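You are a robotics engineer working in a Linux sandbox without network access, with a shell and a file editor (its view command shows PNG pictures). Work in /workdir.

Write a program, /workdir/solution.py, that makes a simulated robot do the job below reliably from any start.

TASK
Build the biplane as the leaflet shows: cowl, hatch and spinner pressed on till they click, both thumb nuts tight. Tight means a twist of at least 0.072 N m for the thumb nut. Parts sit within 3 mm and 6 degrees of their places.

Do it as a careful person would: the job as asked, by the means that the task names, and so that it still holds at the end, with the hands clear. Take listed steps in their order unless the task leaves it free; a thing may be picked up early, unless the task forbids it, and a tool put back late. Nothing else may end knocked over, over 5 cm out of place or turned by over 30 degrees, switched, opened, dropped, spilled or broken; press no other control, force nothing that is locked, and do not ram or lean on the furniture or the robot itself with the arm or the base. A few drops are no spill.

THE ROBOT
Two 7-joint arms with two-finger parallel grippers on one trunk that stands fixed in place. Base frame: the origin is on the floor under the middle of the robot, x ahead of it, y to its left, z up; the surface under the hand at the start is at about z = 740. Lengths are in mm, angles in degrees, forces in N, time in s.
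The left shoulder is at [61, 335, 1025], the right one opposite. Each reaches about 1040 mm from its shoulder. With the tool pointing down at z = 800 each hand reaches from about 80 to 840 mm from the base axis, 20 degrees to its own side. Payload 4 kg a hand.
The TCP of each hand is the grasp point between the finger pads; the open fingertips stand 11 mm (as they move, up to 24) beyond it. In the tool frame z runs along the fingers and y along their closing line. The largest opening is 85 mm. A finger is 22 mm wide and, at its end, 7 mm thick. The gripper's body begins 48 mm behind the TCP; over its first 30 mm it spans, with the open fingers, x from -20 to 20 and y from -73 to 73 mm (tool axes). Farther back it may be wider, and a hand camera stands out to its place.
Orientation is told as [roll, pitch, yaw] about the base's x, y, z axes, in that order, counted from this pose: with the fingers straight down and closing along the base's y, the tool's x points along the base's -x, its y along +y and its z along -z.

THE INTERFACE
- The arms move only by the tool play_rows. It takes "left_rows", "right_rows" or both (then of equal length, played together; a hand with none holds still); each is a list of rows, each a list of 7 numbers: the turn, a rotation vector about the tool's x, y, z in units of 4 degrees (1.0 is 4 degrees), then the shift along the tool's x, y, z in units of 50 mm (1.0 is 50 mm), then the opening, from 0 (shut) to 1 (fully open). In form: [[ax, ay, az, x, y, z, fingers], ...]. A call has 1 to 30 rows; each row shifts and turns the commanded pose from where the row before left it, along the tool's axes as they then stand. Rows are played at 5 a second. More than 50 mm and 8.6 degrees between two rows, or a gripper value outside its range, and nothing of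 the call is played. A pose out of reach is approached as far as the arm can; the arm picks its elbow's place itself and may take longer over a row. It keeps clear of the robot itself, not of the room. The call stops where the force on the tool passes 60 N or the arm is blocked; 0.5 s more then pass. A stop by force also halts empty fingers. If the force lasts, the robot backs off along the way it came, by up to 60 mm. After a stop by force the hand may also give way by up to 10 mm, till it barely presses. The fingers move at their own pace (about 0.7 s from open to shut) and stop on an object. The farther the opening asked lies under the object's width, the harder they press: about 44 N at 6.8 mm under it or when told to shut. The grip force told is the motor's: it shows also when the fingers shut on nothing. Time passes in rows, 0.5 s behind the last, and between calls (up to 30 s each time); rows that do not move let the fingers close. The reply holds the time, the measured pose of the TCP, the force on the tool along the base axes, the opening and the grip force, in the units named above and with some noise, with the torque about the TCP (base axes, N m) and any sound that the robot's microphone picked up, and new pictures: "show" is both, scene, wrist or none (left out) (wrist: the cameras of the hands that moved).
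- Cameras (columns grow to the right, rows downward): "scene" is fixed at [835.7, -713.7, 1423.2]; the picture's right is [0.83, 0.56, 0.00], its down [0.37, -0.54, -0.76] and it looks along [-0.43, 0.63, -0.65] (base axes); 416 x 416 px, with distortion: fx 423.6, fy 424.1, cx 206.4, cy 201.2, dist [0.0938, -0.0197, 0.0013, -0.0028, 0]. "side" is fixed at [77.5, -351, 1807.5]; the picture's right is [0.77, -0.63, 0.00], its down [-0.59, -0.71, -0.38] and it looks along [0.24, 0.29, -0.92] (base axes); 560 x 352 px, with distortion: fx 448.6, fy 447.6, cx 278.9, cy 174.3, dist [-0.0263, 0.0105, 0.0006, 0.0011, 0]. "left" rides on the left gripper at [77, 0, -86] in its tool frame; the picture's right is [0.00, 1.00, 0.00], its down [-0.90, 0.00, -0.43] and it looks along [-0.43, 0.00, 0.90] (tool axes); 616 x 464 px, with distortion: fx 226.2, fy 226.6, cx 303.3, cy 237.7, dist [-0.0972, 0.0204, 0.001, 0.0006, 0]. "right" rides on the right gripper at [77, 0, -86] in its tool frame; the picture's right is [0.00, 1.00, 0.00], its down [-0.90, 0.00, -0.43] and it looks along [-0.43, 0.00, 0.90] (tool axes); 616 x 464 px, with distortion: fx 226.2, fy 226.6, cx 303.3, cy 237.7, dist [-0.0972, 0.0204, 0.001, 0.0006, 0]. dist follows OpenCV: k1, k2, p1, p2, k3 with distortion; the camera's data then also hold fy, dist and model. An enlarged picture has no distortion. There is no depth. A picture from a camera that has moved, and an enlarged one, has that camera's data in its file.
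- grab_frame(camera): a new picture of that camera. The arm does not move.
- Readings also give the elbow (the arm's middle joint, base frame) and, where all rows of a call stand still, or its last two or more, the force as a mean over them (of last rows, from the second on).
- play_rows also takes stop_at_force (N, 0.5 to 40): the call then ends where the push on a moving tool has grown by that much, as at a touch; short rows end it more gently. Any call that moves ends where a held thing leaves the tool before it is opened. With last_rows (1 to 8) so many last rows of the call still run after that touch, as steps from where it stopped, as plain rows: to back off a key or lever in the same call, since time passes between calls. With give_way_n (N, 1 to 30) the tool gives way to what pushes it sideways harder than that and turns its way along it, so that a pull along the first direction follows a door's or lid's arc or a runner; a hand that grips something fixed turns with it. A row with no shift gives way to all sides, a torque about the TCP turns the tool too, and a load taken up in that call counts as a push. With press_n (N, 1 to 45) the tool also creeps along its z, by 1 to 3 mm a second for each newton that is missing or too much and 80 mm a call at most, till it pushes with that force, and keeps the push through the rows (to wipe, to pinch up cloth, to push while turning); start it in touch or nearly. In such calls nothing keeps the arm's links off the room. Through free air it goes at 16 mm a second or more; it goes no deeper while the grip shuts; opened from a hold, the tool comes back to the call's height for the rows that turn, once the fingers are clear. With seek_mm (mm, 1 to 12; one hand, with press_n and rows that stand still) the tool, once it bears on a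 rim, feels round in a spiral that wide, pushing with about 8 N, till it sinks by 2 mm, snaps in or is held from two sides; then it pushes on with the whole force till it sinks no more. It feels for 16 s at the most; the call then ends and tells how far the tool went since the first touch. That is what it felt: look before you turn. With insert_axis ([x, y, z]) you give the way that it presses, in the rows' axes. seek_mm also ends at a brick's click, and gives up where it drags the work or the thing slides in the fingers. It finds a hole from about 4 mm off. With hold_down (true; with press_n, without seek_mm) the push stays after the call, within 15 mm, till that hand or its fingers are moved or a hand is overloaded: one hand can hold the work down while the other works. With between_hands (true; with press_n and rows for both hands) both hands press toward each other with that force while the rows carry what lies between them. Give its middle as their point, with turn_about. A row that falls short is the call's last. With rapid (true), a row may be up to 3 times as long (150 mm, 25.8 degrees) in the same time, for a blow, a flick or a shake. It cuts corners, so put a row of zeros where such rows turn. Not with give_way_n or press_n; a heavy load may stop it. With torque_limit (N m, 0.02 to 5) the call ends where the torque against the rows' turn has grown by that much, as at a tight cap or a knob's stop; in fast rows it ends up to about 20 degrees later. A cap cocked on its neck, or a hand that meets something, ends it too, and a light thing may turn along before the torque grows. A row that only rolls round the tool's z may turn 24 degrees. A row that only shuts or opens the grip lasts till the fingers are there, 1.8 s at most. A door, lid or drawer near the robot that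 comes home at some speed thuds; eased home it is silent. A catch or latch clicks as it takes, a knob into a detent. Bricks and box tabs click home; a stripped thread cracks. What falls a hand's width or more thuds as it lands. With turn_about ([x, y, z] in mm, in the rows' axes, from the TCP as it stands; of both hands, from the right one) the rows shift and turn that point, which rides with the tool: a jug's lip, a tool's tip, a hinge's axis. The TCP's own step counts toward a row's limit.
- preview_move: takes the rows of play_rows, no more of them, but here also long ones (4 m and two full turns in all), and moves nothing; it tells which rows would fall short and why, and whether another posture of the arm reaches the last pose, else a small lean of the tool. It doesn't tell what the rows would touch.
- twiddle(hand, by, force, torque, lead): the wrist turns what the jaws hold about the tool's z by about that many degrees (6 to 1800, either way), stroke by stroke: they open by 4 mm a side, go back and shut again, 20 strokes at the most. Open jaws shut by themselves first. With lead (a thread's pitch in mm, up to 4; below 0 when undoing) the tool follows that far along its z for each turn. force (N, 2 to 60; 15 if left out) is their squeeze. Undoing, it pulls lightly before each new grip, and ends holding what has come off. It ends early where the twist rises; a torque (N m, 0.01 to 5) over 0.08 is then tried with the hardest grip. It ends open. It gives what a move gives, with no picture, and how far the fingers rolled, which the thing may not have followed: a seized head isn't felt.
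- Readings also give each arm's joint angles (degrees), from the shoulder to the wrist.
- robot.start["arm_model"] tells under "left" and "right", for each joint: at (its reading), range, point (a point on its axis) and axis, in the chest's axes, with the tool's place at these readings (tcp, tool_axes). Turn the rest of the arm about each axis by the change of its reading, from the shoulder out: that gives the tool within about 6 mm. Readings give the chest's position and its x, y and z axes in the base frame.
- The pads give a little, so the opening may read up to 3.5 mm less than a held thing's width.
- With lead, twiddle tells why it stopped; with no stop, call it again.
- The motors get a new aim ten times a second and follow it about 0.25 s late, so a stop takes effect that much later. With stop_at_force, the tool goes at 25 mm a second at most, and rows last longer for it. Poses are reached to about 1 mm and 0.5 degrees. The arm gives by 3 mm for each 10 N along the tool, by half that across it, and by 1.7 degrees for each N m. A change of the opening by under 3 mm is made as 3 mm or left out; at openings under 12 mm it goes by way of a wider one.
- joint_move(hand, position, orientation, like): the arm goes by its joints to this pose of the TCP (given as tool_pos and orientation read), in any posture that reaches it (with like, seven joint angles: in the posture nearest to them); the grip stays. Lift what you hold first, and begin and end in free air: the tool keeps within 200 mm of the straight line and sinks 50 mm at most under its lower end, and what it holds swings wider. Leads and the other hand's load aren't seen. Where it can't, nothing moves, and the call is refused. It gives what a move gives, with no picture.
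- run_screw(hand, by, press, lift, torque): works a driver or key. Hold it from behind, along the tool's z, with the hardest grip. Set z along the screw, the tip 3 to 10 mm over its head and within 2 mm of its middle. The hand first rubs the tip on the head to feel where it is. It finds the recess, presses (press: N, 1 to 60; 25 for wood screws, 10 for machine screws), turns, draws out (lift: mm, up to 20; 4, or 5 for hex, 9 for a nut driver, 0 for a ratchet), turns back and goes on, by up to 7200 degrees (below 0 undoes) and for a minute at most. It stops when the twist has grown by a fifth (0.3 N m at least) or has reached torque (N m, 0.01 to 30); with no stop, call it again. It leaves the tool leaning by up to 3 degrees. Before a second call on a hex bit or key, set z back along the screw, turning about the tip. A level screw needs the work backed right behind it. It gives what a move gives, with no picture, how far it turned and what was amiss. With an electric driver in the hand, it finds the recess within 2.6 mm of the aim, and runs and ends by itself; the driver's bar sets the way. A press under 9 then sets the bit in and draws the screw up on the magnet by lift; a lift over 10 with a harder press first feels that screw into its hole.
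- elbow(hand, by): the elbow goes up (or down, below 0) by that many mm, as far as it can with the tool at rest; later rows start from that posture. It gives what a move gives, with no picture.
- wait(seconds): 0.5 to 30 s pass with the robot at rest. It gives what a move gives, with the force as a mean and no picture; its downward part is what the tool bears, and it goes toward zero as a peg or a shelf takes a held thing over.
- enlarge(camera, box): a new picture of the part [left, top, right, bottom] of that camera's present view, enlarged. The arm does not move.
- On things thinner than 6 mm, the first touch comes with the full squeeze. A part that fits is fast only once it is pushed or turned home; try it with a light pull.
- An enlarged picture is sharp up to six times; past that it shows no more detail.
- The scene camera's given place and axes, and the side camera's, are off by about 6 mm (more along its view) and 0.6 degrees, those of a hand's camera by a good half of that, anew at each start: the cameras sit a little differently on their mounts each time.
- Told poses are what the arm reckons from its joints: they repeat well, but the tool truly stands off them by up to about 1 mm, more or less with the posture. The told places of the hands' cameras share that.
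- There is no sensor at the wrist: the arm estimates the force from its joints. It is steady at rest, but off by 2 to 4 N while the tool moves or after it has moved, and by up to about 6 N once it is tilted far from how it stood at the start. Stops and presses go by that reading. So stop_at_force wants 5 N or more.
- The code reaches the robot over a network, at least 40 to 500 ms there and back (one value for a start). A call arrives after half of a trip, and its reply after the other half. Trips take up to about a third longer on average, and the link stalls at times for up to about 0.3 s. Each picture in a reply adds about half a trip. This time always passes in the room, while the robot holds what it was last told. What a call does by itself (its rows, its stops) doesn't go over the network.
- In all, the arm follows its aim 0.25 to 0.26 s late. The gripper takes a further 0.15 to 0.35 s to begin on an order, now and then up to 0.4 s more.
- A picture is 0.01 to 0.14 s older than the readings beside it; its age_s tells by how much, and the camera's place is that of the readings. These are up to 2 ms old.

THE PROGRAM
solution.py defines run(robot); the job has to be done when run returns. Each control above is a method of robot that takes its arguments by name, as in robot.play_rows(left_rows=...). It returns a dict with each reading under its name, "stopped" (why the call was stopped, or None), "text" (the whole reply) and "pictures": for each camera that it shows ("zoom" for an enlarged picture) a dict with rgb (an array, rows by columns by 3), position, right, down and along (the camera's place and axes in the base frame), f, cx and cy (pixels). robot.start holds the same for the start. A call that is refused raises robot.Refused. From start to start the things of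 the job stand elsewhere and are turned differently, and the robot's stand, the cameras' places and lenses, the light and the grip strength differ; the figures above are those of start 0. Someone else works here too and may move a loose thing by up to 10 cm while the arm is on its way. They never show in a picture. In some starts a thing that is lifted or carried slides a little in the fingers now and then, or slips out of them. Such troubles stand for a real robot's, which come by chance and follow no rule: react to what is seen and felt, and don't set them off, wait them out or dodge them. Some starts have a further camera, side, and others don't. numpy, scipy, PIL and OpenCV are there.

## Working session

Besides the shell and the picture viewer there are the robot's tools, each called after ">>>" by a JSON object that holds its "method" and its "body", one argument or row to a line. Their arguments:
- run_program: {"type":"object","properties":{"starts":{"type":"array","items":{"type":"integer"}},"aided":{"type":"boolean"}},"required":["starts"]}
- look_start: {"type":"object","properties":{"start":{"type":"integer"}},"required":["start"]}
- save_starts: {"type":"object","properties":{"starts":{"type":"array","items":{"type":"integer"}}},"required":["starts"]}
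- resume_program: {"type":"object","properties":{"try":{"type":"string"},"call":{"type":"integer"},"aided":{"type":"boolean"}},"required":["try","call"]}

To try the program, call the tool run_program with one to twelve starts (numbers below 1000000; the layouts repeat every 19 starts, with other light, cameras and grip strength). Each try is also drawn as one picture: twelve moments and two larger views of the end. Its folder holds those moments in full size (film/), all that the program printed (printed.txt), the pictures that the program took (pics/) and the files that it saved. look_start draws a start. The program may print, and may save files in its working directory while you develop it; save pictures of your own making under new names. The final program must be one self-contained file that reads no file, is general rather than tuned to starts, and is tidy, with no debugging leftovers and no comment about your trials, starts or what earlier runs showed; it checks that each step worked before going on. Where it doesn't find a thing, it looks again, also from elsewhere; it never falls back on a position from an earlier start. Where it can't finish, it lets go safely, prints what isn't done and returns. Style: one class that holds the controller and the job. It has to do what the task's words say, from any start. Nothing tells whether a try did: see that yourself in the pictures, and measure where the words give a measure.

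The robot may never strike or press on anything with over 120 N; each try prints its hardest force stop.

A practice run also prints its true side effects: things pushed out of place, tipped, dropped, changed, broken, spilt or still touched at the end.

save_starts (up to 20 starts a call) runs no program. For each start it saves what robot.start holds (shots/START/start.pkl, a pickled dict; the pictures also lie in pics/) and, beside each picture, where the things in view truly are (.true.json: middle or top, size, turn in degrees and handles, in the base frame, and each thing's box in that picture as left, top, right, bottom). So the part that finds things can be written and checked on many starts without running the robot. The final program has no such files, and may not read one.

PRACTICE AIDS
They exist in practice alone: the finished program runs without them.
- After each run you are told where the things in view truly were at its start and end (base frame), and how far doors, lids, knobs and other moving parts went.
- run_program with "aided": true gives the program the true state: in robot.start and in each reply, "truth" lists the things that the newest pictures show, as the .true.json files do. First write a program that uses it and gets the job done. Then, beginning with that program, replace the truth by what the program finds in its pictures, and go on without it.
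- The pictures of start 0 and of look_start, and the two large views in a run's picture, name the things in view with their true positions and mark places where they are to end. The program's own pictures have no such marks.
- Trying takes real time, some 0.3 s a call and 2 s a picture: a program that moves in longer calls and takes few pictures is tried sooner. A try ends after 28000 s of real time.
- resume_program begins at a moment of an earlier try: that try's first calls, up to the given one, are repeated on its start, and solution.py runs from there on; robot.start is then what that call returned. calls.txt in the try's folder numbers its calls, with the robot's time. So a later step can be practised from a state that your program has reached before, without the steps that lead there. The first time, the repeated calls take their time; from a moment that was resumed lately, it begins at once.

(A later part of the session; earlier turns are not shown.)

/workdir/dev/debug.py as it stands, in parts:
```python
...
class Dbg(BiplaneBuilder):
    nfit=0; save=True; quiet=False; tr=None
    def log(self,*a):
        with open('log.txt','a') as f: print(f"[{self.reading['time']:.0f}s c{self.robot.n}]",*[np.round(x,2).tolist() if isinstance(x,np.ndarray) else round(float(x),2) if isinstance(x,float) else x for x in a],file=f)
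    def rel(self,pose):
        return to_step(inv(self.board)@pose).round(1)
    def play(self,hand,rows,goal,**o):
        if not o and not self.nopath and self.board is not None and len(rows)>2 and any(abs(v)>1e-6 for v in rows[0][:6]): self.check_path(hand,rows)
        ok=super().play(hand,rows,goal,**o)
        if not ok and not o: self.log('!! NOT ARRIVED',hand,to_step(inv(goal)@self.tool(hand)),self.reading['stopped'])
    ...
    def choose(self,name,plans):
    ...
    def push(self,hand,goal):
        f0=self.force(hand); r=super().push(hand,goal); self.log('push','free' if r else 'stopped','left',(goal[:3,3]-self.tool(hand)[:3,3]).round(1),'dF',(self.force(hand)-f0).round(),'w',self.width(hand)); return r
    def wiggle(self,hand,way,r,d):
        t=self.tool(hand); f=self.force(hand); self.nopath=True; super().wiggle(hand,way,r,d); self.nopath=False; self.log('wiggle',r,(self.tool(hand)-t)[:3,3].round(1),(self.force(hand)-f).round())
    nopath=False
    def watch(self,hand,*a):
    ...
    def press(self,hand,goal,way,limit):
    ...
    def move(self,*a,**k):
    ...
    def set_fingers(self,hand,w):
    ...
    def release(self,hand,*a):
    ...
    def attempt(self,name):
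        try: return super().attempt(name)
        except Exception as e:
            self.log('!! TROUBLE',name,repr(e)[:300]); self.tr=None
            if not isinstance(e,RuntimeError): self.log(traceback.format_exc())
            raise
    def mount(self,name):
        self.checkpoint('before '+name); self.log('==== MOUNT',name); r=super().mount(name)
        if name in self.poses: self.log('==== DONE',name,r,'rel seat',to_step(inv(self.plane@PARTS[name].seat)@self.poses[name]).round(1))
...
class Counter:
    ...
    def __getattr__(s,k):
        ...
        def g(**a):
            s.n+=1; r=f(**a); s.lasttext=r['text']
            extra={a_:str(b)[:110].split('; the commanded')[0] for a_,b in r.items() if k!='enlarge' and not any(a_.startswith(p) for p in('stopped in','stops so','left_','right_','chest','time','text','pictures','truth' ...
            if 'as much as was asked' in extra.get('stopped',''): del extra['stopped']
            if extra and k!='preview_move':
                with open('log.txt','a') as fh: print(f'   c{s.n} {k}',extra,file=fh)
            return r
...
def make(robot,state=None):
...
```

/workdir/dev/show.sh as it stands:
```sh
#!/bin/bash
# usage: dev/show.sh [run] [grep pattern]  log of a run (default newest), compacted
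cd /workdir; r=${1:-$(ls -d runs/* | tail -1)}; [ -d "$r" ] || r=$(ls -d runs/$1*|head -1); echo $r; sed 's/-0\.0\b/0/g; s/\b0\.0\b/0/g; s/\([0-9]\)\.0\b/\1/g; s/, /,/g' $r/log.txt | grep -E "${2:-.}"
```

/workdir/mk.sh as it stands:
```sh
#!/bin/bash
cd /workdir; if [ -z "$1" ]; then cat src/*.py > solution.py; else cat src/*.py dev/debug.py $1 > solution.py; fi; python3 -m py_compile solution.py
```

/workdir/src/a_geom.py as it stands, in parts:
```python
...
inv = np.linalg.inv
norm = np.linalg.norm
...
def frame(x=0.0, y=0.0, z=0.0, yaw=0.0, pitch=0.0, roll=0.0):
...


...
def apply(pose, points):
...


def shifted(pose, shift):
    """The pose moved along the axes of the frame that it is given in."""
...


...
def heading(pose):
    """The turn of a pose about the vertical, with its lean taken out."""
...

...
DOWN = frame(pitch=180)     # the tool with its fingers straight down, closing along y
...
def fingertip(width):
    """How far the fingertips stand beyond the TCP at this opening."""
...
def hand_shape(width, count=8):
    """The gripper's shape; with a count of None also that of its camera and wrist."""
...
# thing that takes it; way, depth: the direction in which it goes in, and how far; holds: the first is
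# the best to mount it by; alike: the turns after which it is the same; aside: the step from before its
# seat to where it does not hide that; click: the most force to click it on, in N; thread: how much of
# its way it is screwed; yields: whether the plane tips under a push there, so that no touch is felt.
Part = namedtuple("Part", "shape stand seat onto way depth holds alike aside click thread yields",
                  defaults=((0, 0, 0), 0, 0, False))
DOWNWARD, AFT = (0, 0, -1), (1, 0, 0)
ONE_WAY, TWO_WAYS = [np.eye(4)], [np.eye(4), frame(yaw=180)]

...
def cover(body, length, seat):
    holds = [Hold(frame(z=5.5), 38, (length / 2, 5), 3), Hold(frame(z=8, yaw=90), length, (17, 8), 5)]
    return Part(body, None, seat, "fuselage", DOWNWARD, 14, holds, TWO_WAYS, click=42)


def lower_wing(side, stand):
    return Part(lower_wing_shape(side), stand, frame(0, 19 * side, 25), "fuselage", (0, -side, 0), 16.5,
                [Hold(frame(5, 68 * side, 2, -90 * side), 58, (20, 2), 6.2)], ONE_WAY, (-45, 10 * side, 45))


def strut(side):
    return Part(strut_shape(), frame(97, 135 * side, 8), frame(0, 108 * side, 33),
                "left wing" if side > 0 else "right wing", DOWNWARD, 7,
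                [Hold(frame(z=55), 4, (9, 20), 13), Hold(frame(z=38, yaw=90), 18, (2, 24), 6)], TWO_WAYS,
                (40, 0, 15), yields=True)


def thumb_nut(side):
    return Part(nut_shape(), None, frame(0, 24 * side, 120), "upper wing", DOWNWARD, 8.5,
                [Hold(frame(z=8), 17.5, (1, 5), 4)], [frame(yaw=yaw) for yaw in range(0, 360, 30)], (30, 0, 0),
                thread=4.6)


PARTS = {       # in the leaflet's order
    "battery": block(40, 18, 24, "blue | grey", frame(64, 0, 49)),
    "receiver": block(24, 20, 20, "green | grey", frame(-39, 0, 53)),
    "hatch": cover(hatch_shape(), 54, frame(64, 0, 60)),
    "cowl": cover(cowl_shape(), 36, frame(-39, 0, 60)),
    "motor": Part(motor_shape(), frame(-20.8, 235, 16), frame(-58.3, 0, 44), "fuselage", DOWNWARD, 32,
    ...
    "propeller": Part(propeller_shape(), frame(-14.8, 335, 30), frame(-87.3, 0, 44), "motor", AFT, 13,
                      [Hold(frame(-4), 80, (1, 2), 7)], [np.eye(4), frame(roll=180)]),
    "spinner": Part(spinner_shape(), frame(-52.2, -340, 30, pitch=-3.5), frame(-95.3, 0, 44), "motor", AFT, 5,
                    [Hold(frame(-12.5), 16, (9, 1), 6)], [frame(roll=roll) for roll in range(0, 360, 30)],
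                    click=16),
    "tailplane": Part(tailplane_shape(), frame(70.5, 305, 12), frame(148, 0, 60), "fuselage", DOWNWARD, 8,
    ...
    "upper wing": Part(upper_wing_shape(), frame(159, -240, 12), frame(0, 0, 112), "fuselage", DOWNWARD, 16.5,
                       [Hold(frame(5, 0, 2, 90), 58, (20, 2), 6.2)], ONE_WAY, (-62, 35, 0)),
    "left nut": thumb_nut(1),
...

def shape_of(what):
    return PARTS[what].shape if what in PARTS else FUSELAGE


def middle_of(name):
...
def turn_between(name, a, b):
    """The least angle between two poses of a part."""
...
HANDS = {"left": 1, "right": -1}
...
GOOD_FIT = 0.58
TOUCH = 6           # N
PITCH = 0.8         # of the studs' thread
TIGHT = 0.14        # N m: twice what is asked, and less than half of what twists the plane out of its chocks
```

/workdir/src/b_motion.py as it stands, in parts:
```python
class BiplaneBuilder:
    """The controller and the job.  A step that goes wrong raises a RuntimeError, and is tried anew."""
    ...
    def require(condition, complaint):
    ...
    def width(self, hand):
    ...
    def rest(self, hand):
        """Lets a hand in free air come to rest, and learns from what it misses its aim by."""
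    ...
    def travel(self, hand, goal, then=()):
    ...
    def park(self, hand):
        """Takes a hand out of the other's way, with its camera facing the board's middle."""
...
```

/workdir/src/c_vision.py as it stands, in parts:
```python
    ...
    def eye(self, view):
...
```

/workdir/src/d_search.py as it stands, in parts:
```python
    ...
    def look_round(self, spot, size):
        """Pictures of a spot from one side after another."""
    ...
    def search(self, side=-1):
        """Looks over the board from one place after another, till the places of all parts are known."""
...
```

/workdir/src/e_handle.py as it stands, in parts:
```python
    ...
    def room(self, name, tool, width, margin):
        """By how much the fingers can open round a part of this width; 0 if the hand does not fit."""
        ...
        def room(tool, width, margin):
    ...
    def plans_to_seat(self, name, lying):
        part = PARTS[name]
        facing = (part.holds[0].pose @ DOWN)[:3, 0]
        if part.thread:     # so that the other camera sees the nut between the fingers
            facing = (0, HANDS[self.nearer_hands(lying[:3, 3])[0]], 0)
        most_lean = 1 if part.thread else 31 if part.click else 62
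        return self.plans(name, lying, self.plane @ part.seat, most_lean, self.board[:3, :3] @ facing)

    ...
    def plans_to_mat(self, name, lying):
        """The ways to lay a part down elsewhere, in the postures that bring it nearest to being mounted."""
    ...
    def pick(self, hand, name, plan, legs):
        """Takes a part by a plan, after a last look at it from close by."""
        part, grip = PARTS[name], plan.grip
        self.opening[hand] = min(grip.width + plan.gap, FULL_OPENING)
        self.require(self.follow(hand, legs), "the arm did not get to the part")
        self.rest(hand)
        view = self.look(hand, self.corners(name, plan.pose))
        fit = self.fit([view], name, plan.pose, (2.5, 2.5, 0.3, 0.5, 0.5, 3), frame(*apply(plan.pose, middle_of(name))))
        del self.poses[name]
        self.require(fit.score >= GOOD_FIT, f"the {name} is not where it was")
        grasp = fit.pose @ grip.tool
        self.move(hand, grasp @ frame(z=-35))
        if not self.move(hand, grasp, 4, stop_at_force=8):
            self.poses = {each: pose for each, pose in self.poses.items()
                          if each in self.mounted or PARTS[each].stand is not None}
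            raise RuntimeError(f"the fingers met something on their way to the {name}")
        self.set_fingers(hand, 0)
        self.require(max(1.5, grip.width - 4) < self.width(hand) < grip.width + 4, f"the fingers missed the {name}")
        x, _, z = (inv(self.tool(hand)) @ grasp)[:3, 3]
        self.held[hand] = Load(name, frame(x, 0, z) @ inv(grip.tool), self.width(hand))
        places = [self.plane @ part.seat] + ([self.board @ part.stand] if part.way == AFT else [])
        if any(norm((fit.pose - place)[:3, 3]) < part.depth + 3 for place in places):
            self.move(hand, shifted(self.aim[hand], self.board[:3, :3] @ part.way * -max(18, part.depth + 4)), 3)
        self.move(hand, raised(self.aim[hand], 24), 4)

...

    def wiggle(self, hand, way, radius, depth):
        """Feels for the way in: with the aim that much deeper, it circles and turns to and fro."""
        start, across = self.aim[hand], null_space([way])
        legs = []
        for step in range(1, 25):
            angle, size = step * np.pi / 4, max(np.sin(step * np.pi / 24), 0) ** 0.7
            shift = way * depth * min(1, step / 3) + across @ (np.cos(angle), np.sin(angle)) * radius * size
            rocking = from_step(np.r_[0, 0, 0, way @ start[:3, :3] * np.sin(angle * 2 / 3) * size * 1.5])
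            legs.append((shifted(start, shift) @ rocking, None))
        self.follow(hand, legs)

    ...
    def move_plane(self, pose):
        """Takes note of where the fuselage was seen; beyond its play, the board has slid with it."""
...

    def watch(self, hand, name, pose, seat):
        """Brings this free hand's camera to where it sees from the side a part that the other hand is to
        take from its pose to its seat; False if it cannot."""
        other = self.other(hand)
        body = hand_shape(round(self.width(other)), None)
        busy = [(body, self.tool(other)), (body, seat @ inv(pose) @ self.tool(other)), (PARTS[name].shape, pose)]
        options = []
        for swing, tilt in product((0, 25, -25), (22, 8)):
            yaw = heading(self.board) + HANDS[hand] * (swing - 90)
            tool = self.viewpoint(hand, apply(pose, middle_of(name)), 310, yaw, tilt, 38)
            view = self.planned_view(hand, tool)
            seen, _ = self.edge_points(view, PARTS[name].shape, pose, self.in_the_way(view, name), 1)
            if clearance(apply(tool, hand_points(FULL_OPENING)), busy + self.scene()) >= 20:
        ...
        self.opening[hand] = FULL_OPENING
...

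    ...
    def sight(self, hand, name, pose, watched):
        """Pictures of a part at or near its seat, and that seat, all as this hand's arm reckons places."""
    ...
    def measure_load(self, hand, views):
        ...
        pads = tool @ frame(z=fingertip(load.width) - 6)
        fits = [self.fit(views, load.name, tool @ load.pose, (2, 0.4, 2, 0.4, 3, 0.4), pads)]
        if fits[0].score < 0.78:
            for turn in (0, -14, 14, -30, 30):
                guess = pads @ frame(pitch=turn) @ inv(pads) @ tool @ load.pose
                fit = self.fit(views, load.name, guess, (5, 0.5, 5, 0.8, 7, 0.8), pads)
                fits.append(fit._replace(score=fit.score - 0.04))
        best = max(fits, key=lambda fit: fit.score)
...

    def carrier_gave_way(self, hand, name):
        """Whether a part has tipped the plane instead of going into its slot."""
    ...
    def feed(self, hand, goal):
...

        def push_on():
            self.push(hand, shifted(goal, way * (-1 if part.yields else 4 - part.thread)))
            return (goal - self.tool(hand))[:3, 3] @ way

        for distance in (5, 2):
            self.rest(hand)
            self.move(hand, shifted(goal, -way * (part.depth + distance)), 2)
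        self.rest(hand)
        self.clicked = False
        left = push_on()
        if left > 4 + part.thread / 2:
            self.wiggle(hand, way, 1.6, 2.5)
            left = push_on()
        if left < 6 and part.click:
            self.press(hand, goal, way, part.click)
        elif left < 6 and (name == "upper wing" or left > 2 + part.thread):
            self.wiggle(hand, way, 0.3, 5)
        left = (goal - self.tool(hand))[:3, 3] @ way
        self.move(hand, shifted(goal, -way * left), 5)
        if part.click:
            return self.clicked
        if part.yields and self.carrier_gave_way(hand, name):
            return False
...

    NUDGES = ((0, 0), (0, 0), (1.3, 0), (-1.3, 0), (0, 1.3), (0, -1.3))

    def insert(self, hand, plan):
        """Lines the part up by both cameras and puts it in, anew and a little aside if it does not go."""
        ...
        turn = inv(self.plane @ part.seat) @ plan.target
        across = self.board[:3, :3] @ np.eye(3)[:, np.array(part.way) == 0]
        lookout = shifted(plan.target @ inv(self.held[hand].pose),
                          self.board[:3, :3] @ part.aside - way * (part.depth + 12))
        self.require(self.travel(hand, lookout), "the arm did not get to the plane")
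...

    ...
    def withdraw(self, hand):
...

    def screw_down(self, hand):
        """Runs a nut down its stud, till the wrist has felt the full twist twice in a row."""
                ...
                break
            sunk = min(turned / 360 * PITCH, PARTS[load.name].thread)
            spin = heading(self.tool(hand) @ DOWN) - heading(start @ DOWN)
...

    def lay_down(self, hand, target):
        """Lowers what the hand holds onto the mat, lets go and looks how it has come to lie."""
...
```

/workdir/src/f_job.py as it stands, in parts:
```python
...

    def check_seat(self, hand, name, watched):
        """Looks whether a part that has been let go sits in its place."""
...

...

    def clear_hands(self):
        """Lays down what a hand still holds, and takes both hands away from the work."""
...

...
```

View /workdir/tmp/m.png

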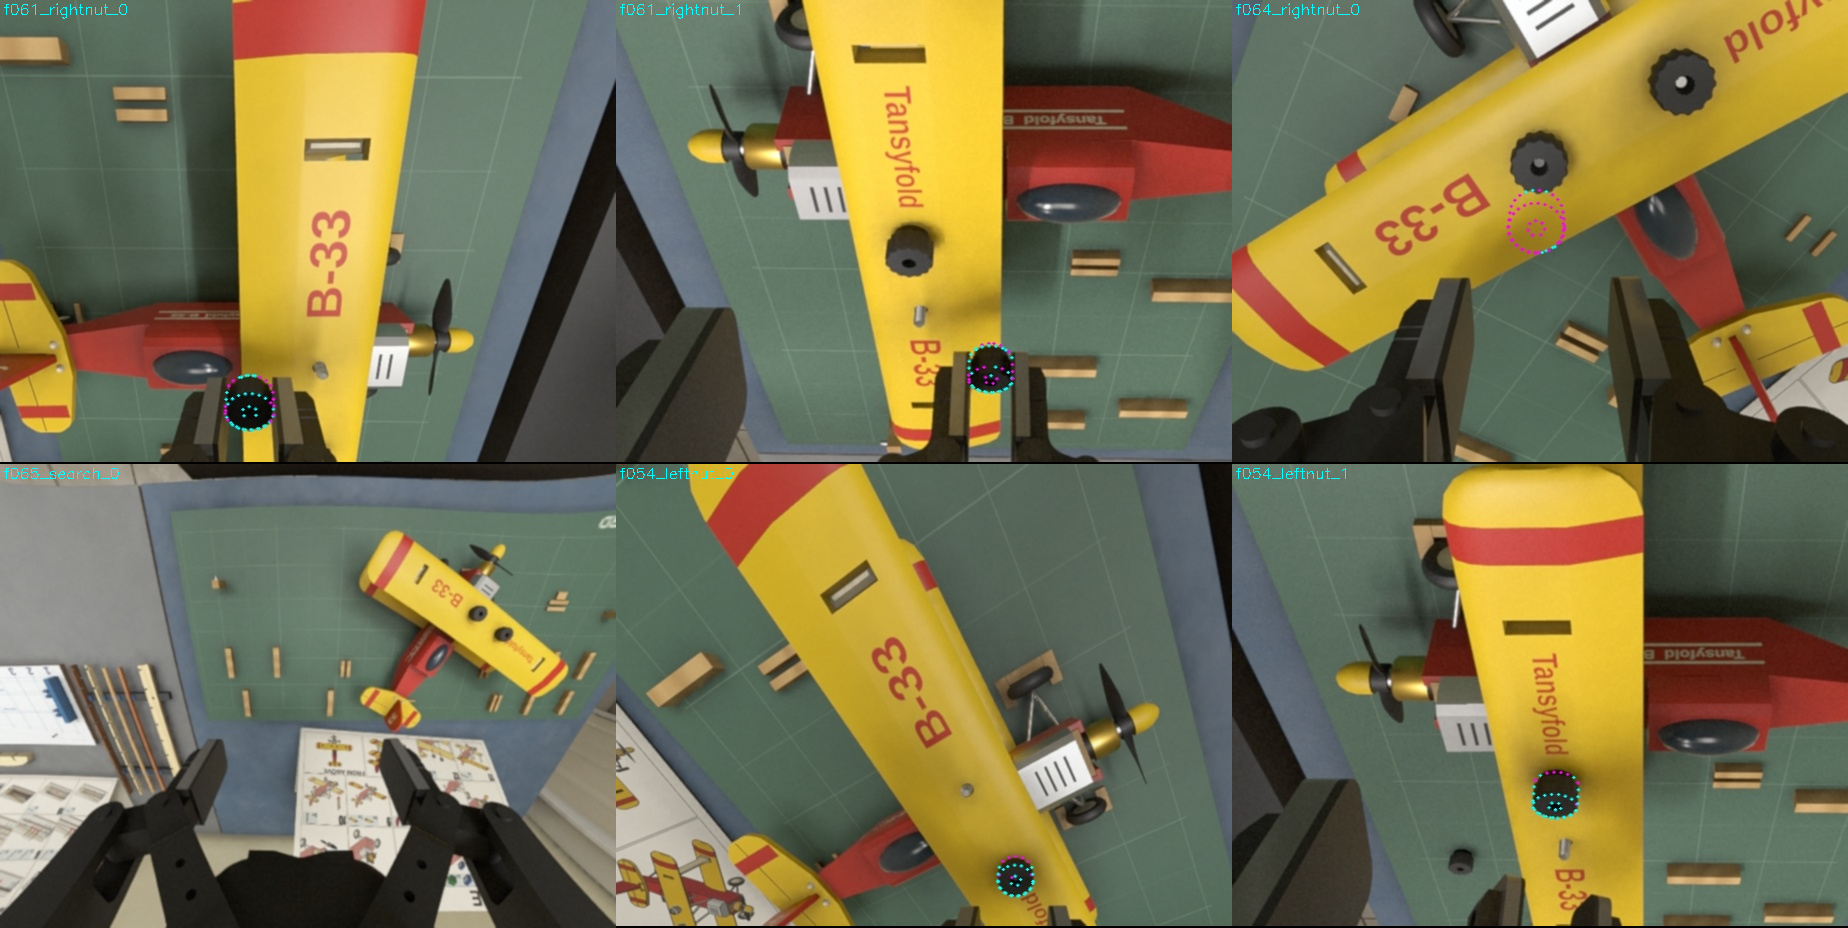

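```bash
cd /workdir
python3 - <<'E'
def sub(f,a,b):
    s=open(f).read(); assert s.count(a)==1,(f,a,s.count(a)); open(f,'w').write(s.replace(a,b))
A,C,D,E_,J='src/a_geom.py','src/c_vision.py','src/d_search.py','src/e_handle.py','src/f_job.py'
sub(E_,'''        fits = [self.fit(views, load.name, tool @ load.pose, (2, 0.4, 2, 0.4, 3, 0.4), pads)]
        if fits[0].score < 0.78:
            for turn in (0, -14, 14, -30, 30):
                guess = pads @ frame(pitch=turn) @ inv(pads) @ tool @ load.pose
                fit = self.fit(views, load.name, guess, (5, 0.5, 5, 0.8, 7, 0.8), pads)
''','''        swivel = 0.1 if PARTS[load.name].thread else 1      # a nut's lean is not to be seen in the dark
        fits = [self.fit(views, load.name, tool @ load.pose, (2, 0.4, 2, 0.4, 3 * swivel, 0.4), pads)]
        if fits[0].score < 0.78:
            for turn in (0, -14, 14, -30, 30):
                guess = pads @ frame(pitch=turn * swivel) @ inv(pads) @ tool @ load.pose
                fit = self.fit(views, load.name, guess, (5, 0.5, 5, 0.8, 7 * swivel, 0.8), pads)
''')
s=open(E_).read(); a=s.index("        def push_on():"); b=s.index("    NUDGES =")
s=s[:a]+'''        def push_on():
            self.push(hand, shifted(goal, way * part.beyond))
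            return (goal - self.tool(hand))[:3, 3] @ way

        for distance in (5, 2):
            self.rest(hand)
            self.move(hand, shifted(goal, -way * (part.depth + distance)), 2)
        self.rest(hand)
        self.clicked = False
        left = push_on()
        if left > part.short:
            self.wiggle(hand, way, 1.6 if left > part.depth - 3 else 0.6)
            left = push_on()
        if part.click and left < part.short:
            self.press(hand, goal, way, part.click)
            left = (goal - self.tool(hand))[:3, 3] @ way
        self.move(hand, shifted(goal, -way * left), 5)
        if part.click:
            return self.clicked
        return left < part.short and not (part.beyond < 0 and self.carrier_gave_way(hand, name))

'''+s[b:]
s=s.replace("def wiggle(self, hand, way, radius, depth):","def wiggle(self, hand, way, radius):").replace("with the aim that much deeper, it circles and turns to and fro.","with a light push, it circles and turns to and fro.").replace("way * depth * min(1, step / 3)","way * min(step, 2.5)")
a=s.index("    def screw_down"); b=s.index("    def lay_down")
s=s[:a]+'''    def hold_wing(self, hand, name, reach):
        """Grips a mounted wing across its chord, that far out, with the hand leaning away from the plane."""
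        side, chord = HANDS[hand], PARTS[name].holds[0].width
        self.opening[hand] = chord + 18
        for lean in (45, 52, 38):
            tool = self.poses[name] @ frame(5, side * reach, 2, -90 * side, -lean) @ DOWN
            tool = tool @ frame(z=9 - fingertip(chord))
            if self.room(name, tool, chord, 2) and self.travel(hand, tool @ frame(z=-45), [tool]):
                self.require(self.move(hand, tool, 4, stop_at_force=8), f"the fingers met the {name}")
                self.set_fingers(hand, 0)
                self.require(abs(self.width(hand) - chord) < 4, f"the fingers missed the {name}")
                return
        raise RuntimeError(f"the {hand} hand cannot get at the {name}")

    def let_go_of_wing(self, hand):
        self.set_fingers(hand, self.width(hand) + 18)
        self.withdraw(hand)

    def raise_wing(self, hand):
        """Lifts a lower wing out of its droop for a moment, so that its strut's tab finds its slot."""
        self.park(self.other(hand))
        self.hold_wing(hand, hand + " wing", 112)
        start, root = self.aim[hand], self.poses[hand + " wing"] @ frame(y=-7 * HANDS[hand], z=4)
        for roll in (2.6, 0.5):
            self.move(hand, root @ frame(roll=HANDS[hand] * roll) @ inv(root) @ start, 0.6)
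        self.let_go_of_wing(hand)

    def screw_down(self, hand):
        """Runs a nut down its stud, till the wrist has felt the full twist twice in a row.  The other hand
        keeps the plane from turning along."""
        helper, start = self.other(hand), self.aim[hand]
        self.hold_wing(helper, "upper wing", 136)
        load = self.held.pop(hand)
        self.poses[load.name] = start @ load.pose
        turned, stops = 0.0, 0
        for _ in range(14):
            self.reading = self.robot.twiddle(hand=hand, by=90 if stops else 450, force=15, torque=TIGHT, lead=PITCH)
            self.aim[hand], self.opening[hand] = self.tool(hand), load.width + 9
            turned += float(self.reading.get("fingers rolled") or 0)
            stopped = self.reading["stopped"] or ""
            stops = stops + 1 if "torque" in stopped else 0
            if stops == 2 or "nothing" in stopped:
                break
            sunk = min(turned / 360 * PITCH, THREAD)
            spin = heading(self.tool(hand) @ DOWN) - heading(start @ DOWN)
            self.move(hand, start @ frame(z=sunk, yaw=-spin), 2)
        self.let_go_of_wing(helper)
        self.require(stops == 2, f"the {load.name} does not get tight")

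'''+s[b:]
s=s.replace("self.board[:3, :3] @ part.way","self.plane[:3, :3] @ part.way").replace("across = self.board[:3, :3] @ np.eye(3)[:, np.array(part.way) == 0]","across = null_space([way])").replace("self.board[:3, :3] @ part.aside","self.plane[:3, :3] @ part.aside").replace("most_lean, self.board[:3, :3] @ facing","most_lean, self.plane[:3, :3] @ facing")
s=s.replace("PARTS[load.name].thread","is_nut(load.name)").replace("if part.thread:     # so","if is_nut(name):    # so").replace("1 if part.thread else","1 if is_nut(name) else")
open(E_,'w').write(s)
sub(A,'''# the best to mount it by; alike: the turns after which it is the same; aside: the step from before its
# seat to where it does not hide that; click: the most force to click it on, in N; thread: how much of
# its way it is screwed; yields: whether the plane tips under a push there, so that no touch is felt.
Part = namedtuple("Part", "shape stand seat onto way depth holds alike aside click thread yields",
                  defaults=((0, 0, 0), 0, 0, False))''','''# the best to mount it by; alike: the turns after which it is the same; aside: the step from before its
# seat to where it does not hide that; short: how far short of its seat a light push may leave it;
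# beyond: how far past its seat that push aims (below 0 where the plane tips before a touch is felt);
# click: the most force to click it on, in N.
Part = namedtuple("Part", "shape stand seat onto way depth holds alike aside short beyond click",
                  defaults=((0, 0, 0), 2.2, 4, 0))''')
sub(A,"TWO_WAYS, click=42)","TWO_WAYS, short=5, click=42)")
sub(A,"ONE_WAY, (-45, 10 * side, 45))","ONE_WAY, (-45, 10 * side, 45),\n                short=3, beyond=9)")
sub(A,"(40, 0, 15), yields=True)","(40, 0, 15), beyond=-1)")
sub(A,"                thread=4.6)","                short=THREAD + 2.2, beyond=0)")
sub(A,"[np.eye(4), frame(roll=180)]),","[np.eye(4), frame(roll=180)], short=3),")
sub(A,"                    click=16),","                    short=3.5, click=16),")
sub(A,"ONE_WAY, (-62, 35, 0))","ONE_WAY, (-62, 35, 0), short=7)")
sub(A,"ONE_WAY, TWO_WAYS =","PITCH, THREAD = 0.8, 4.6    # of the studs, and how far a nut is screwed down them\nONE_WAY, TWO_WAYS =")
sub(A,"PITCH = 0.8         # of the studs' thread\n","")
sub(A,"# N m: twice what is asked, and less than half of what twists the plane out of its chocks","# N m: twice what is asked, as the wrist feels it only roughly")
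sub(A,"def shape_of(what):","def is_nut(name):\n    return name.endswith(\"nut\")\n\n\ndef shape_of(what):")
sub('dev/debug.py',"def wiggle(self,hand,way,r,d)","def wiggle(self,hand,way,r)")
sub('dev/debug.py',"super().wiggle(hand,way,r,d)","super().wiggle(hand,way,r)")
sub('dev/debug.py',"            if not isinstance(e,RuntimeError): self.log(traceback.format_exc())\n","            if not isinstance(e,RuntimeError): self.log(traceback.format_exc())\n            self.ntrouble+=1\n            if self.ntrouble>self.maxtrouble: raise KeyError('too many troubles')\n")
sub('dev/debug.py',"nfit=0; save=True;","ntrouble=0; maxtrouble=7; nfit=0; save=True;")
sub('dev/debug.py',"                with open('log.txt','a') as fh: print(f'   c{s.n} {k}',extra,file=fh)","                with open('log.txt','a') as fh: print(f'   c{s.n} {k}',extra,*([r[a['hand']+x] for x in('_tool_pos','_orientation')] if k=='twiddle' else []),file=fh)")
s=open(J).read(); a=s.index("    def check_seat"); b=s.index("    def clear_hands")
s=s[:a]+'''    def find_plane(self):
        """Looks where the plane stands after a mishap."""
        views = list(islice(self.look_round(apply(self.plane, (50, 0, 70)), 240), 2))
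        before, fits = self.plane, []
        for yaw in (0, -10, 10, -20, 20) if views else ():
            pose = before @ frame(yaw=yaw)
            for spread in ((6, 6, 1, 1, 1, 4), (2, 2, 1, 1.5, 1, 1.5)):
                self.move_plane(pose)
                fit = self.fit(views, "fuselage", self.plane, spread)
                pose = fit.pose
            fits.append(fit)
            if fit.score > 0.75:
                break
        self.move_plane(max(fits, key=lambda fit: fit.score).pose if fits and max(fit.score for fit in fits) > GOOD_FIT
                        else before)

    def seat_error(self, hand, name, watched):
        """How far a part that has been let go is from its seat, as a pose; None if it is not seen there."""
        self.rest(hand)
        views, seat = self.sight(hand, name, self.poses[name], watched)
        seat = min((seat @ turn for turn in PARTS[name].alike), key=lambda pose: norm(pose - self.poses[name]))
        for spread in ((1.5, 1.5, 1.5, 2, 2, 2), (4, 4, 4, 6, 6, 6)):
            fit = self.fit(views, name, seat, spread, frame(*apply(seat, middle_of(name))))
            if fit.score >= GOOD_FIT:
                self.poses[name] = fit.pose
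                return inv(seat) @ fit.pose
        return None

    def seat_error_from_side(self, name, hands):
        for hand in hands:
            self.park(self.other(hand))
            if self.watch(hand, name, self.poses[name]):
                error = self.seat_error(hand, name, False)
                if error is not None:
                    return error
        del self.poses[name]
        raise RuntimeError(f"the {name} is not to be seen on the plane")

    def check_seat(self, hand, name, watched):
        """Makes sure that a part sits in its place; for the upper wing, with both struts in their slots."""
        error = self.seat_error(hand, name, watched)
        if error is None:
            error = self.seat_error_from_side(name, HANDS)
        for tries in range(4, -1, -1) if name == "upper wing" else ():
            gap, hand = max((apply(error, (0, 108 * side, 0))[2], each) for each, side in HANDS.items())
            if gap < 2.8:
                break
            self.require(tries and gap < 9, "a strut is not in its slot in the upper wing")
            self.raise_wing(hand)
            error = self.seat_error_from_side(name, (hand, self.other(hand)))
        off = norm(apply(error, middle_of(name)) - middle_of(name))
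        self.require(off < 3 and turn_between(name, error, np.eye(4)) < 5, f"the {name} does not sit in its place")

    def attempt(self, name):
        """One go at a part: it is put on the plane or, if it lies badly for that, laid down better."""
        self.search()
        self.require(name in self.poses, f"the {name} is not to be found")
        choice = self.choose(name, self.plans_to_seat(name, self.poses[name]))
        if choice is None:
            choice = self.choose(name, self.plans_to_mat(name, self.poses[name]))
            if choice is None:
                del self.poses[name]
                raise RuntimeError(f"no hand can get at the {name}")
            hand, plan, legs = choice
            self.pick(hand, name, plan, legs)
            self.lay_down(hand, plan.target)
            return
        hand, plan, legs = choice
        self.pick(hand, name, plan, legs)
        watched = self.insert(hand, plan)
        if is_nut(name):
            self.screw_down(hand)
        else:
            self.release(hand)
        self.withdraw(hand)
        self.check_seat(hand, name, watched and not is_nut(name))
        self.mounted.append(name)

'''+s[b:]
open(J,'w').write(s)
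sub(E_,'''    def watch(self, hand, name, pose, seat):
        """Brings this free hand's camera to where it sees from the side a part that the other hand is to
        take from its pose to its seat; False if it cannot."""
        other = self.other(hand)
        body = hand_shape(round(self.width(other)), None)
        busy = [(body, self.tool(other)), (body, seat @ inv(pose) @ self.tool(other)), (PARTS[name].shape, pose)]
''','''    def watch(self, hand, name, pose, seat=None):
        """Brings this free hand's camera to where it sees a part from the side, clear of the other hand,
        which may be about to take it from this pose to a seat; False if it cannot."""
        other = self.other(hand)
        body = hand_shape(round(self.width(other)), None)
        busy = [(body, self.tool(other)), (PARTS[name].shape, pose)]
        if seat is not None:
            busy.append((body, seat @ inv(pose) @ self.tool(other)))
''')
sub(E_,"yaw = heading(self.board) + HANDS[hand] * (swing - 90)","yaw = heading(self.plane) + HANDS[hand] * (swing - 90)")
E
cat > dev/r3.py <<'E'
def run(robot):
    b=make(robot,'/workdir/runs/024_start0/state_701.pkl'); name='upper wing'; b.maxtrouble=1
    for n in ((-.6,0),(0,-.6)):
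        b.NUDGES=(n,(0,0),(0,0))
        if name in b.mounted: b.mounted.remove(name)
        b.mount(name)
    b.NUDGES=BiplaneBuilder.NUDGES
    b.mount('left nut'); b.mount('right nut'); b.clear_hands(); b.find_plane()
E
./mk.sh dev/r3.py; grep -n "thread\|yields" src/*.py
```

```text
(no output)
```

>>> {"method": "resume_program", "body": {
  "try": "024_start0",
  "call": 701
}}

```text
start 0: the program ran to its end; ended at 1744 s after 183 calls; force stops 0; side effects: none; picture: runs/028_start0/film.png
truly, at the start (base frame, mm): lower wing middle [543.0, 232.0, 768.0], turned -90.0 degrees; lower wing middle [463.0, -361.0, 768.0], turned -90.0 degrees; wing strut middle [476.0, 70.0, 799.0], turned -90.0 degrees; wing strut middle [476.0, -200.0, 799.0], turned -90.0 degrees; upper wing middle [543.0, -305.0, 768.0], turned -90.0 degrees; tailplane middle [464.0, 240.0, 766.0], turned -90.0 degrees; tail fin middle [545.0, 114.0, 781.0], turned -90.0 degrees; micro receiver middle [249.0, 130.0, 762.0], turned 160.0 degrees; two-cell battery middle [358.0, -392.0, 764.0], turned -167.0 degrees; nose motor middle [337.0, 170.0, 768.0], turned -90.0 degrees; small propeller middle [359.0, 270.0, 782.0], turned -90.0 degrees; thumb nut middle [276.0, -262.0, 758.0], turned 121.0 degrees; thumb nut middle [285.0, -307.0, 758.0], turned 47.0 degrees; top cowl middle [555.0, 23.0, 761.0], turned -97.0 degrees; canopy hatch middle [378.0, -231.0, 766.0], turned -68.0 degrees; spinner cone middle [319.0, -405.0, 781.0], turned -90.0 degrees
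truly, at the end (base frame, mm): lower wing middle [386.0, 13.0, 779.0], turned -91.0 degrees; lower wing middle [385.0, -140.0, 779.0], turned -90.0 degrees; wing strut middle [381.0, 45.0, 822.0], turned -90.0 degrees; wing strut middle [380.0, -172.0, 822.0], turned -90.0 degrees; upper wing middle [385.0, -63.0, 868.0], turned -90.0 degrees; tailplane middle [543.0, -64.0, 814.0], turned -90.0 degrees; tail fin middle [548.0, -64.0, 834.0], turned -90.0 degrees; nose motor middle [300.0, -63.0, 796.0], turned -90.0 degrees; small propeller middle [288.0, -63.0, 795.0], turned -90.0 degrees; thumb nut middle [380.0, -39.0, 878.0], turned 47.0 degrees; thumb nut middle [380.0, -87.0, 878.0], turned -27.0 degrees; top cowl middle [341.0, -63.0, 821.0], turned 90.0 degrees; canopy hatch middle [444.0, -64.0, 826.0], turned -90.0 degrees; spinner cone middle [275.0, -63.0, 795.0], turned -90.0 degrees; biplane fuselage middle [437.0, -64.0, 816.0], turned -90.0 degrees; biplane board middle [408.0, -65.0, 764.0], turned -90.0 degrees
```

```bash
cd /workdir; dev/show.sh | grep -v "CHECK\|fingers [lr]" | cut -c1-200 | head -120
```

```text
runs/028_start0
[1092s c701] ==== MOUNT upper wing
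[1096s c705] PLAN upper wing right grip [5,0,-4,0,0,90] gap 16 from [159,-240,12,0,0,0] to [1.2,1.9,112,0,0,0.1] 0.4s
[1102s c708] fit1 upper wing 1.00 doubt 0.11 d [-0.8,0.1,0.3,-0.2,-0.1,0]
[1115s c716] watch True [-56,202,248] [-0.2,-21.9,-89.7]
[1116s c719] fit2 fuselage 0.93 doubt 0.17 d [-0.7,-0.2,-0.1,-0.1,-0.3,0]
[1116s c719] fit3 fuselage 0.89 doubt 0.60 d [0,0.2,0.3,-0.1,-0.2,-0.1]
[1116s c719] fit4 upper wing 0.96 doubt 0.10 d [-0.1,0.1,-0.5,-0.2,-0.4,0.3]
[1127s c727] push stopped left [-0.2,-0.5,-19.9] dF [-1,0,-1] w 58.1
[1132s c728] wiggle 1.6 [0.3,-0.8,-2.4] [1,-1,0]
[1136s c730] push stopped left [-0.3,-0.3,-4.8] dF [-1,0,3] w 58.1
[1137s c731] RELEASE upper wing rel seat [-0.3,-0.1,0.7,0.1,-0.2,0.2]
[1142s c736] fit5 fuselage 0.76 doubt 0.47 d [-0.8,-0.7,0.1,-0.2,-0.1,0]
[1142s c736] fit6 fuselage 0.95 doubt 0.58 d [0.2,-0.4,0.1,-0.1,-0.1,-0.3]
[1142s c736] fit7 upper wing 0.92 doubt 0.09 d [0.5,0.4,0.8,0.1,0,0]
[1142s c736] ==== DONE upper wing True rel seat [0.2,0.8,1,0,-0.2,0]
[1142s c736] ==== MOUNT upper wing
[1145s c740] PLAN upper wing right grip [5,0,-4,0,0,90] gap 16 from [0.9,1.3,113,0,-0.2,0.1] to [0.6,0.5,112,0,0,0.1] 0.3s
[1148s c743] fit8 upper wing 0.97 doubt 0.12 d [0.1,0.2,-0.3,0.1,0,-0.1]
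[1161s c752] watch True [-57,201,248] [-0.1,-21.8,-89.7]
[1162s c755] fit9 fuselage 0.94 doubt 0.17 d [-0.2,0.9,0.1,-0.1,-0.4,-0.1]
[1162s c755] fit10 fuselage 0.88 doubt 0.59 d [0.6,0.8,0.2,-0.1,-0.2,-0.2]
[1162s c755] fit11 upper wing 0.97 doubt 0.09 d [0.1,0.7,0.1,-0.2,0.1,0.1]
[1175s c763] push stopped left [0.1,-0.6,-4.2] dF [-1,-1,-1] w 58.1
[1176s c764] RELEASE upper wing rel seat [-1.4,0.8,0.4,0.1,-0.4,0.1]
[1181s c769] fit12 fuselage 0.83 doubt 0.48 d [-0.5,-0.5,0.1,-0.1,-0.1,0.1]
[1181s c769] fit13 fuselage 0.88 doubt 0.58 d [0.1,0,0,-0.1,-0.1,-0.2]
[1181s c769] fit14 upper wing 0.93 doubt 0.09 d [0.2,0.5,0.9,0.1,-0.1,0]
[1181s c769] ==== DONE upper wing True rel seat [0.1,0.6,1,0,-0.2,0]
[1181s c769] ==== MOUNT left nut
[1184s c774] PLAN left nut right grip [0,0,4,0,0,180] gap 16 from [-103.4,-196.7,0.4,0,0,-132.5] to [0.7,24.5,120,0,0,-89.9] 0.2s
[1199s c778] fit15 left nut 0.77 doubt 0.17 d [-0.1,0.4,0,0,0,0.2]
[1213s c786] watch True [30,190,251] [-0.2,-21.6,-89.9]
[1214s c789] fit16 upper wing 1.00 doubt 0.17 d [0.2,0.5,-0.7,-0.2,0.1,-0.1]
[1214s c789] fit17 upper wing 0.99 doubt 0.32 d [1,0.7,0.1,0.1,0,-0.1]
[1214s c789] fit18 left nut 0.73 doubt 0.18 d [-0.4,0.3,-0.2,0,0,0]
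[1214s c789] fit19 left nut 0.69 doubt 0.18 d [-0.8,0.5,-0.4,0,0.1,0]
[1214s c789] fit20 left nut 0.74 doubt 0.20 d [-0.3,0.4,-0.3,0,0,0]
[1214s c789] fit21 left nut 0.69 doubt 0.16 d [-0.6,0.3,-0.1,0,0,0]
[1214s c789] fit22 left nut 0.75 doubt 0.22 d [-0.4,0.4,-0.5,-0.1,0,0]
[1214s c789] fit23 left nut 0.72 doubt 0.16 d [-0.8,0.4,-0.1,0,0.1,0]
[1225s c797] push stopped left [0.3,0.1,-4.4] dF [0,2,2] w 17.6
[1453s c820] fit24 upper wing 0.99 doubt 0.25 d [0.1,-0.6,0.1,-0.1,0.1,0.1]
[1453s c820] fit25 left nut 0.73 doubt 0.52 d [-0.9,0.4,-0.3,0,-0.6,-0.1]
[1453s c820] ==== DONE left nut True rel seat [-0.4,1,0.1,0.3,-0.6,-90.1]
[1453s c820] ==== MOUNT right nut
[1456s c825] PLAN right nut right grip [0,0,4,0,0,0] gap 16 from [-94.5,-241.9,0.3,0,0,24] to [0.8,-23.5,120,0,0,90.1] 0.2s
[1466s c829] fit26 right nut 0.80 doubt 0.19 d [0.3,0.5,0,0,0,0.2]
[1481s c837] watch True [30,142,251] [-0.3,-21.5,-89.9]
[1482s c840] fit27 upper wing 1.00 doubt 0.08 d [-0.3,0.8,-0.2,0.2,0,-0.1]
[1482s c840] fit28 upper wing 0.98 doubt 0.26 d [0.5,0.8,0.5,0.2,0,-0.1]
[1482s c840] fit29 right nut 0.63 doubt 0.16 d [0.2,-0.1,-0.2,0,0,0]
[1482s c840] fit30 right nut 0.67 doubt 0.16 d [-0.1,0.8,-0.4,0,0,0]
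[1482s c840] fit31 right nut 0.65 doubt 0.16 d [0.3,0,-0.2,0,-0.1,0]
[1482s c840] fit32 right nut 0.66 doubt 0.15 d [-0.1,0.7,-0.1,0,0.1,0]
[1482s c840] fit33 right nut 0.63 doubt 0.17 d [0.4,-0.1,-0.3,0,-0.1,0]
[1482s c840] fit34 right nut 0.71 doubt 0.14 d [-0.2,0.8,-0.1,0,0,0]
[1493s c848] push stopped left [0.5,0,-4.4] dF [-3,-2,2] w 17.6
[1721s c869] fit35 upper wing 0.99 doubt 0.12 d [-0.2,-0.2,0.1,0.1,-0.2,0]
[1721s c869] fit36 right nut 0.71 doubt 0.49 d [-0.2,-0.3,-0.7,0,0.1,0]
[1721s c869] ==== DONE right nut True rel seat [-0.3,0.9,-0.3,-0.1,-0.1,89.9]
[1743s c884] fit37 fuselage 0.92 doubt 0.21 d [0.5,0.7,0.1,-0.1,-0.2,-0.4]
[1743s c884] fit38 fuselage 0.92 doubt 0.20 d [0,-0.1,0.1,-0.2,-0.2,0]
```

```bash
cd /workdir && grep -E "twiddle|fingers left|!!" runs/028_start0/log.txt | cut -c1-220
```

```text
[1232s c802] fingers left 0.0 -> 58.1 43.5
   c803 twiddle {'fingers rolled': '450.0', 'strokes': '3'} [379.8, -39.4, 903.6] [0.4, 0.4, -179.4]
   c805 twiddle {'fingers rolled': '450.0', 'strokes': '4'} [379.6, -40.1, 902.9] [0.2, 0.5, 90.4]
   c807 twiddle {'fingers rolled': '450.0', 'strokes': '4'} [380.3, -40.4, 901.8] [0.7, 0.2, 179.9]
   c809 twiddle {'fingers rolled': '450.0', 'strokes': '4'} [379.8, -39.4, 901.5] [-0.1, 0.3, 89.9]
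   c811 twiddle {'fingers rolled': '450.0', 'strokes': '4'} [379.5, -40.1, 900.6] [0.5, 0.7, -179.5]
   c813 twiddle {'stopped': 'the twist at the wrist rose to the torque asked for', 'fingers rolled': '2.0', 'strokes': '2'} [380.0, -40.3, 899.4] [0.0, -0.2, 173.0]
   c815 twiddle {'stopped': 'the twist at the wrist rose to the torque asked for', 'fingers rolled': '2.0', 'strokes': '2'} [381.4, -40.7, 900.4] [0.4, 0.0, 154.1]
[1447s c816] fingers left 76.1 -> 76.7 0.0
[1500s c853] fingers left 0.0 -> 58.1 43.4
   c854 twiddle {'fingers rolled': '450.0', 'strokes': '3'} [380.4, -89.2, 904.5] [-2.7, 0.2, 179.8]
   c856 twiddle {'fingers rolled': '450.0', 'strokes': '4'} [379.5, -90.6, 904.3] [-0.7, -3.0, 89.9]
   c858 twiddle {'fingers rolled': '450.0', 'strokes': '4'} [379.2, -89.0, 902.8] [2.5, 0.0, -0.2]
   c860 twiddle {'fingers rolled': '450.0', 'strokes': '4'} [379.5, -89.7, 901.3] [-0.8, -3.2, 89.7]
   c862 twiddle {'stopped': 'the twist at the wrist rose to the torque asked for', 'fingers rolled': '414.0', 'strokes': '7'} [379.4, -89.6, 900.1] [2.3, -1.6, 36.7]
   c864 twiddle {'stopped': 'the twist at the wrist rose to the torque asked for', 'fingers rolled': '1.0', 'strokes': '2'} [381.3, -88.8, 900.2] [2.2, -1.6, 35.2]
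[1715s c865] fingers left 76.1 -> 76.7 0.0
[1723s c870] fingers left 82.7 -> 82.9 0.0
```

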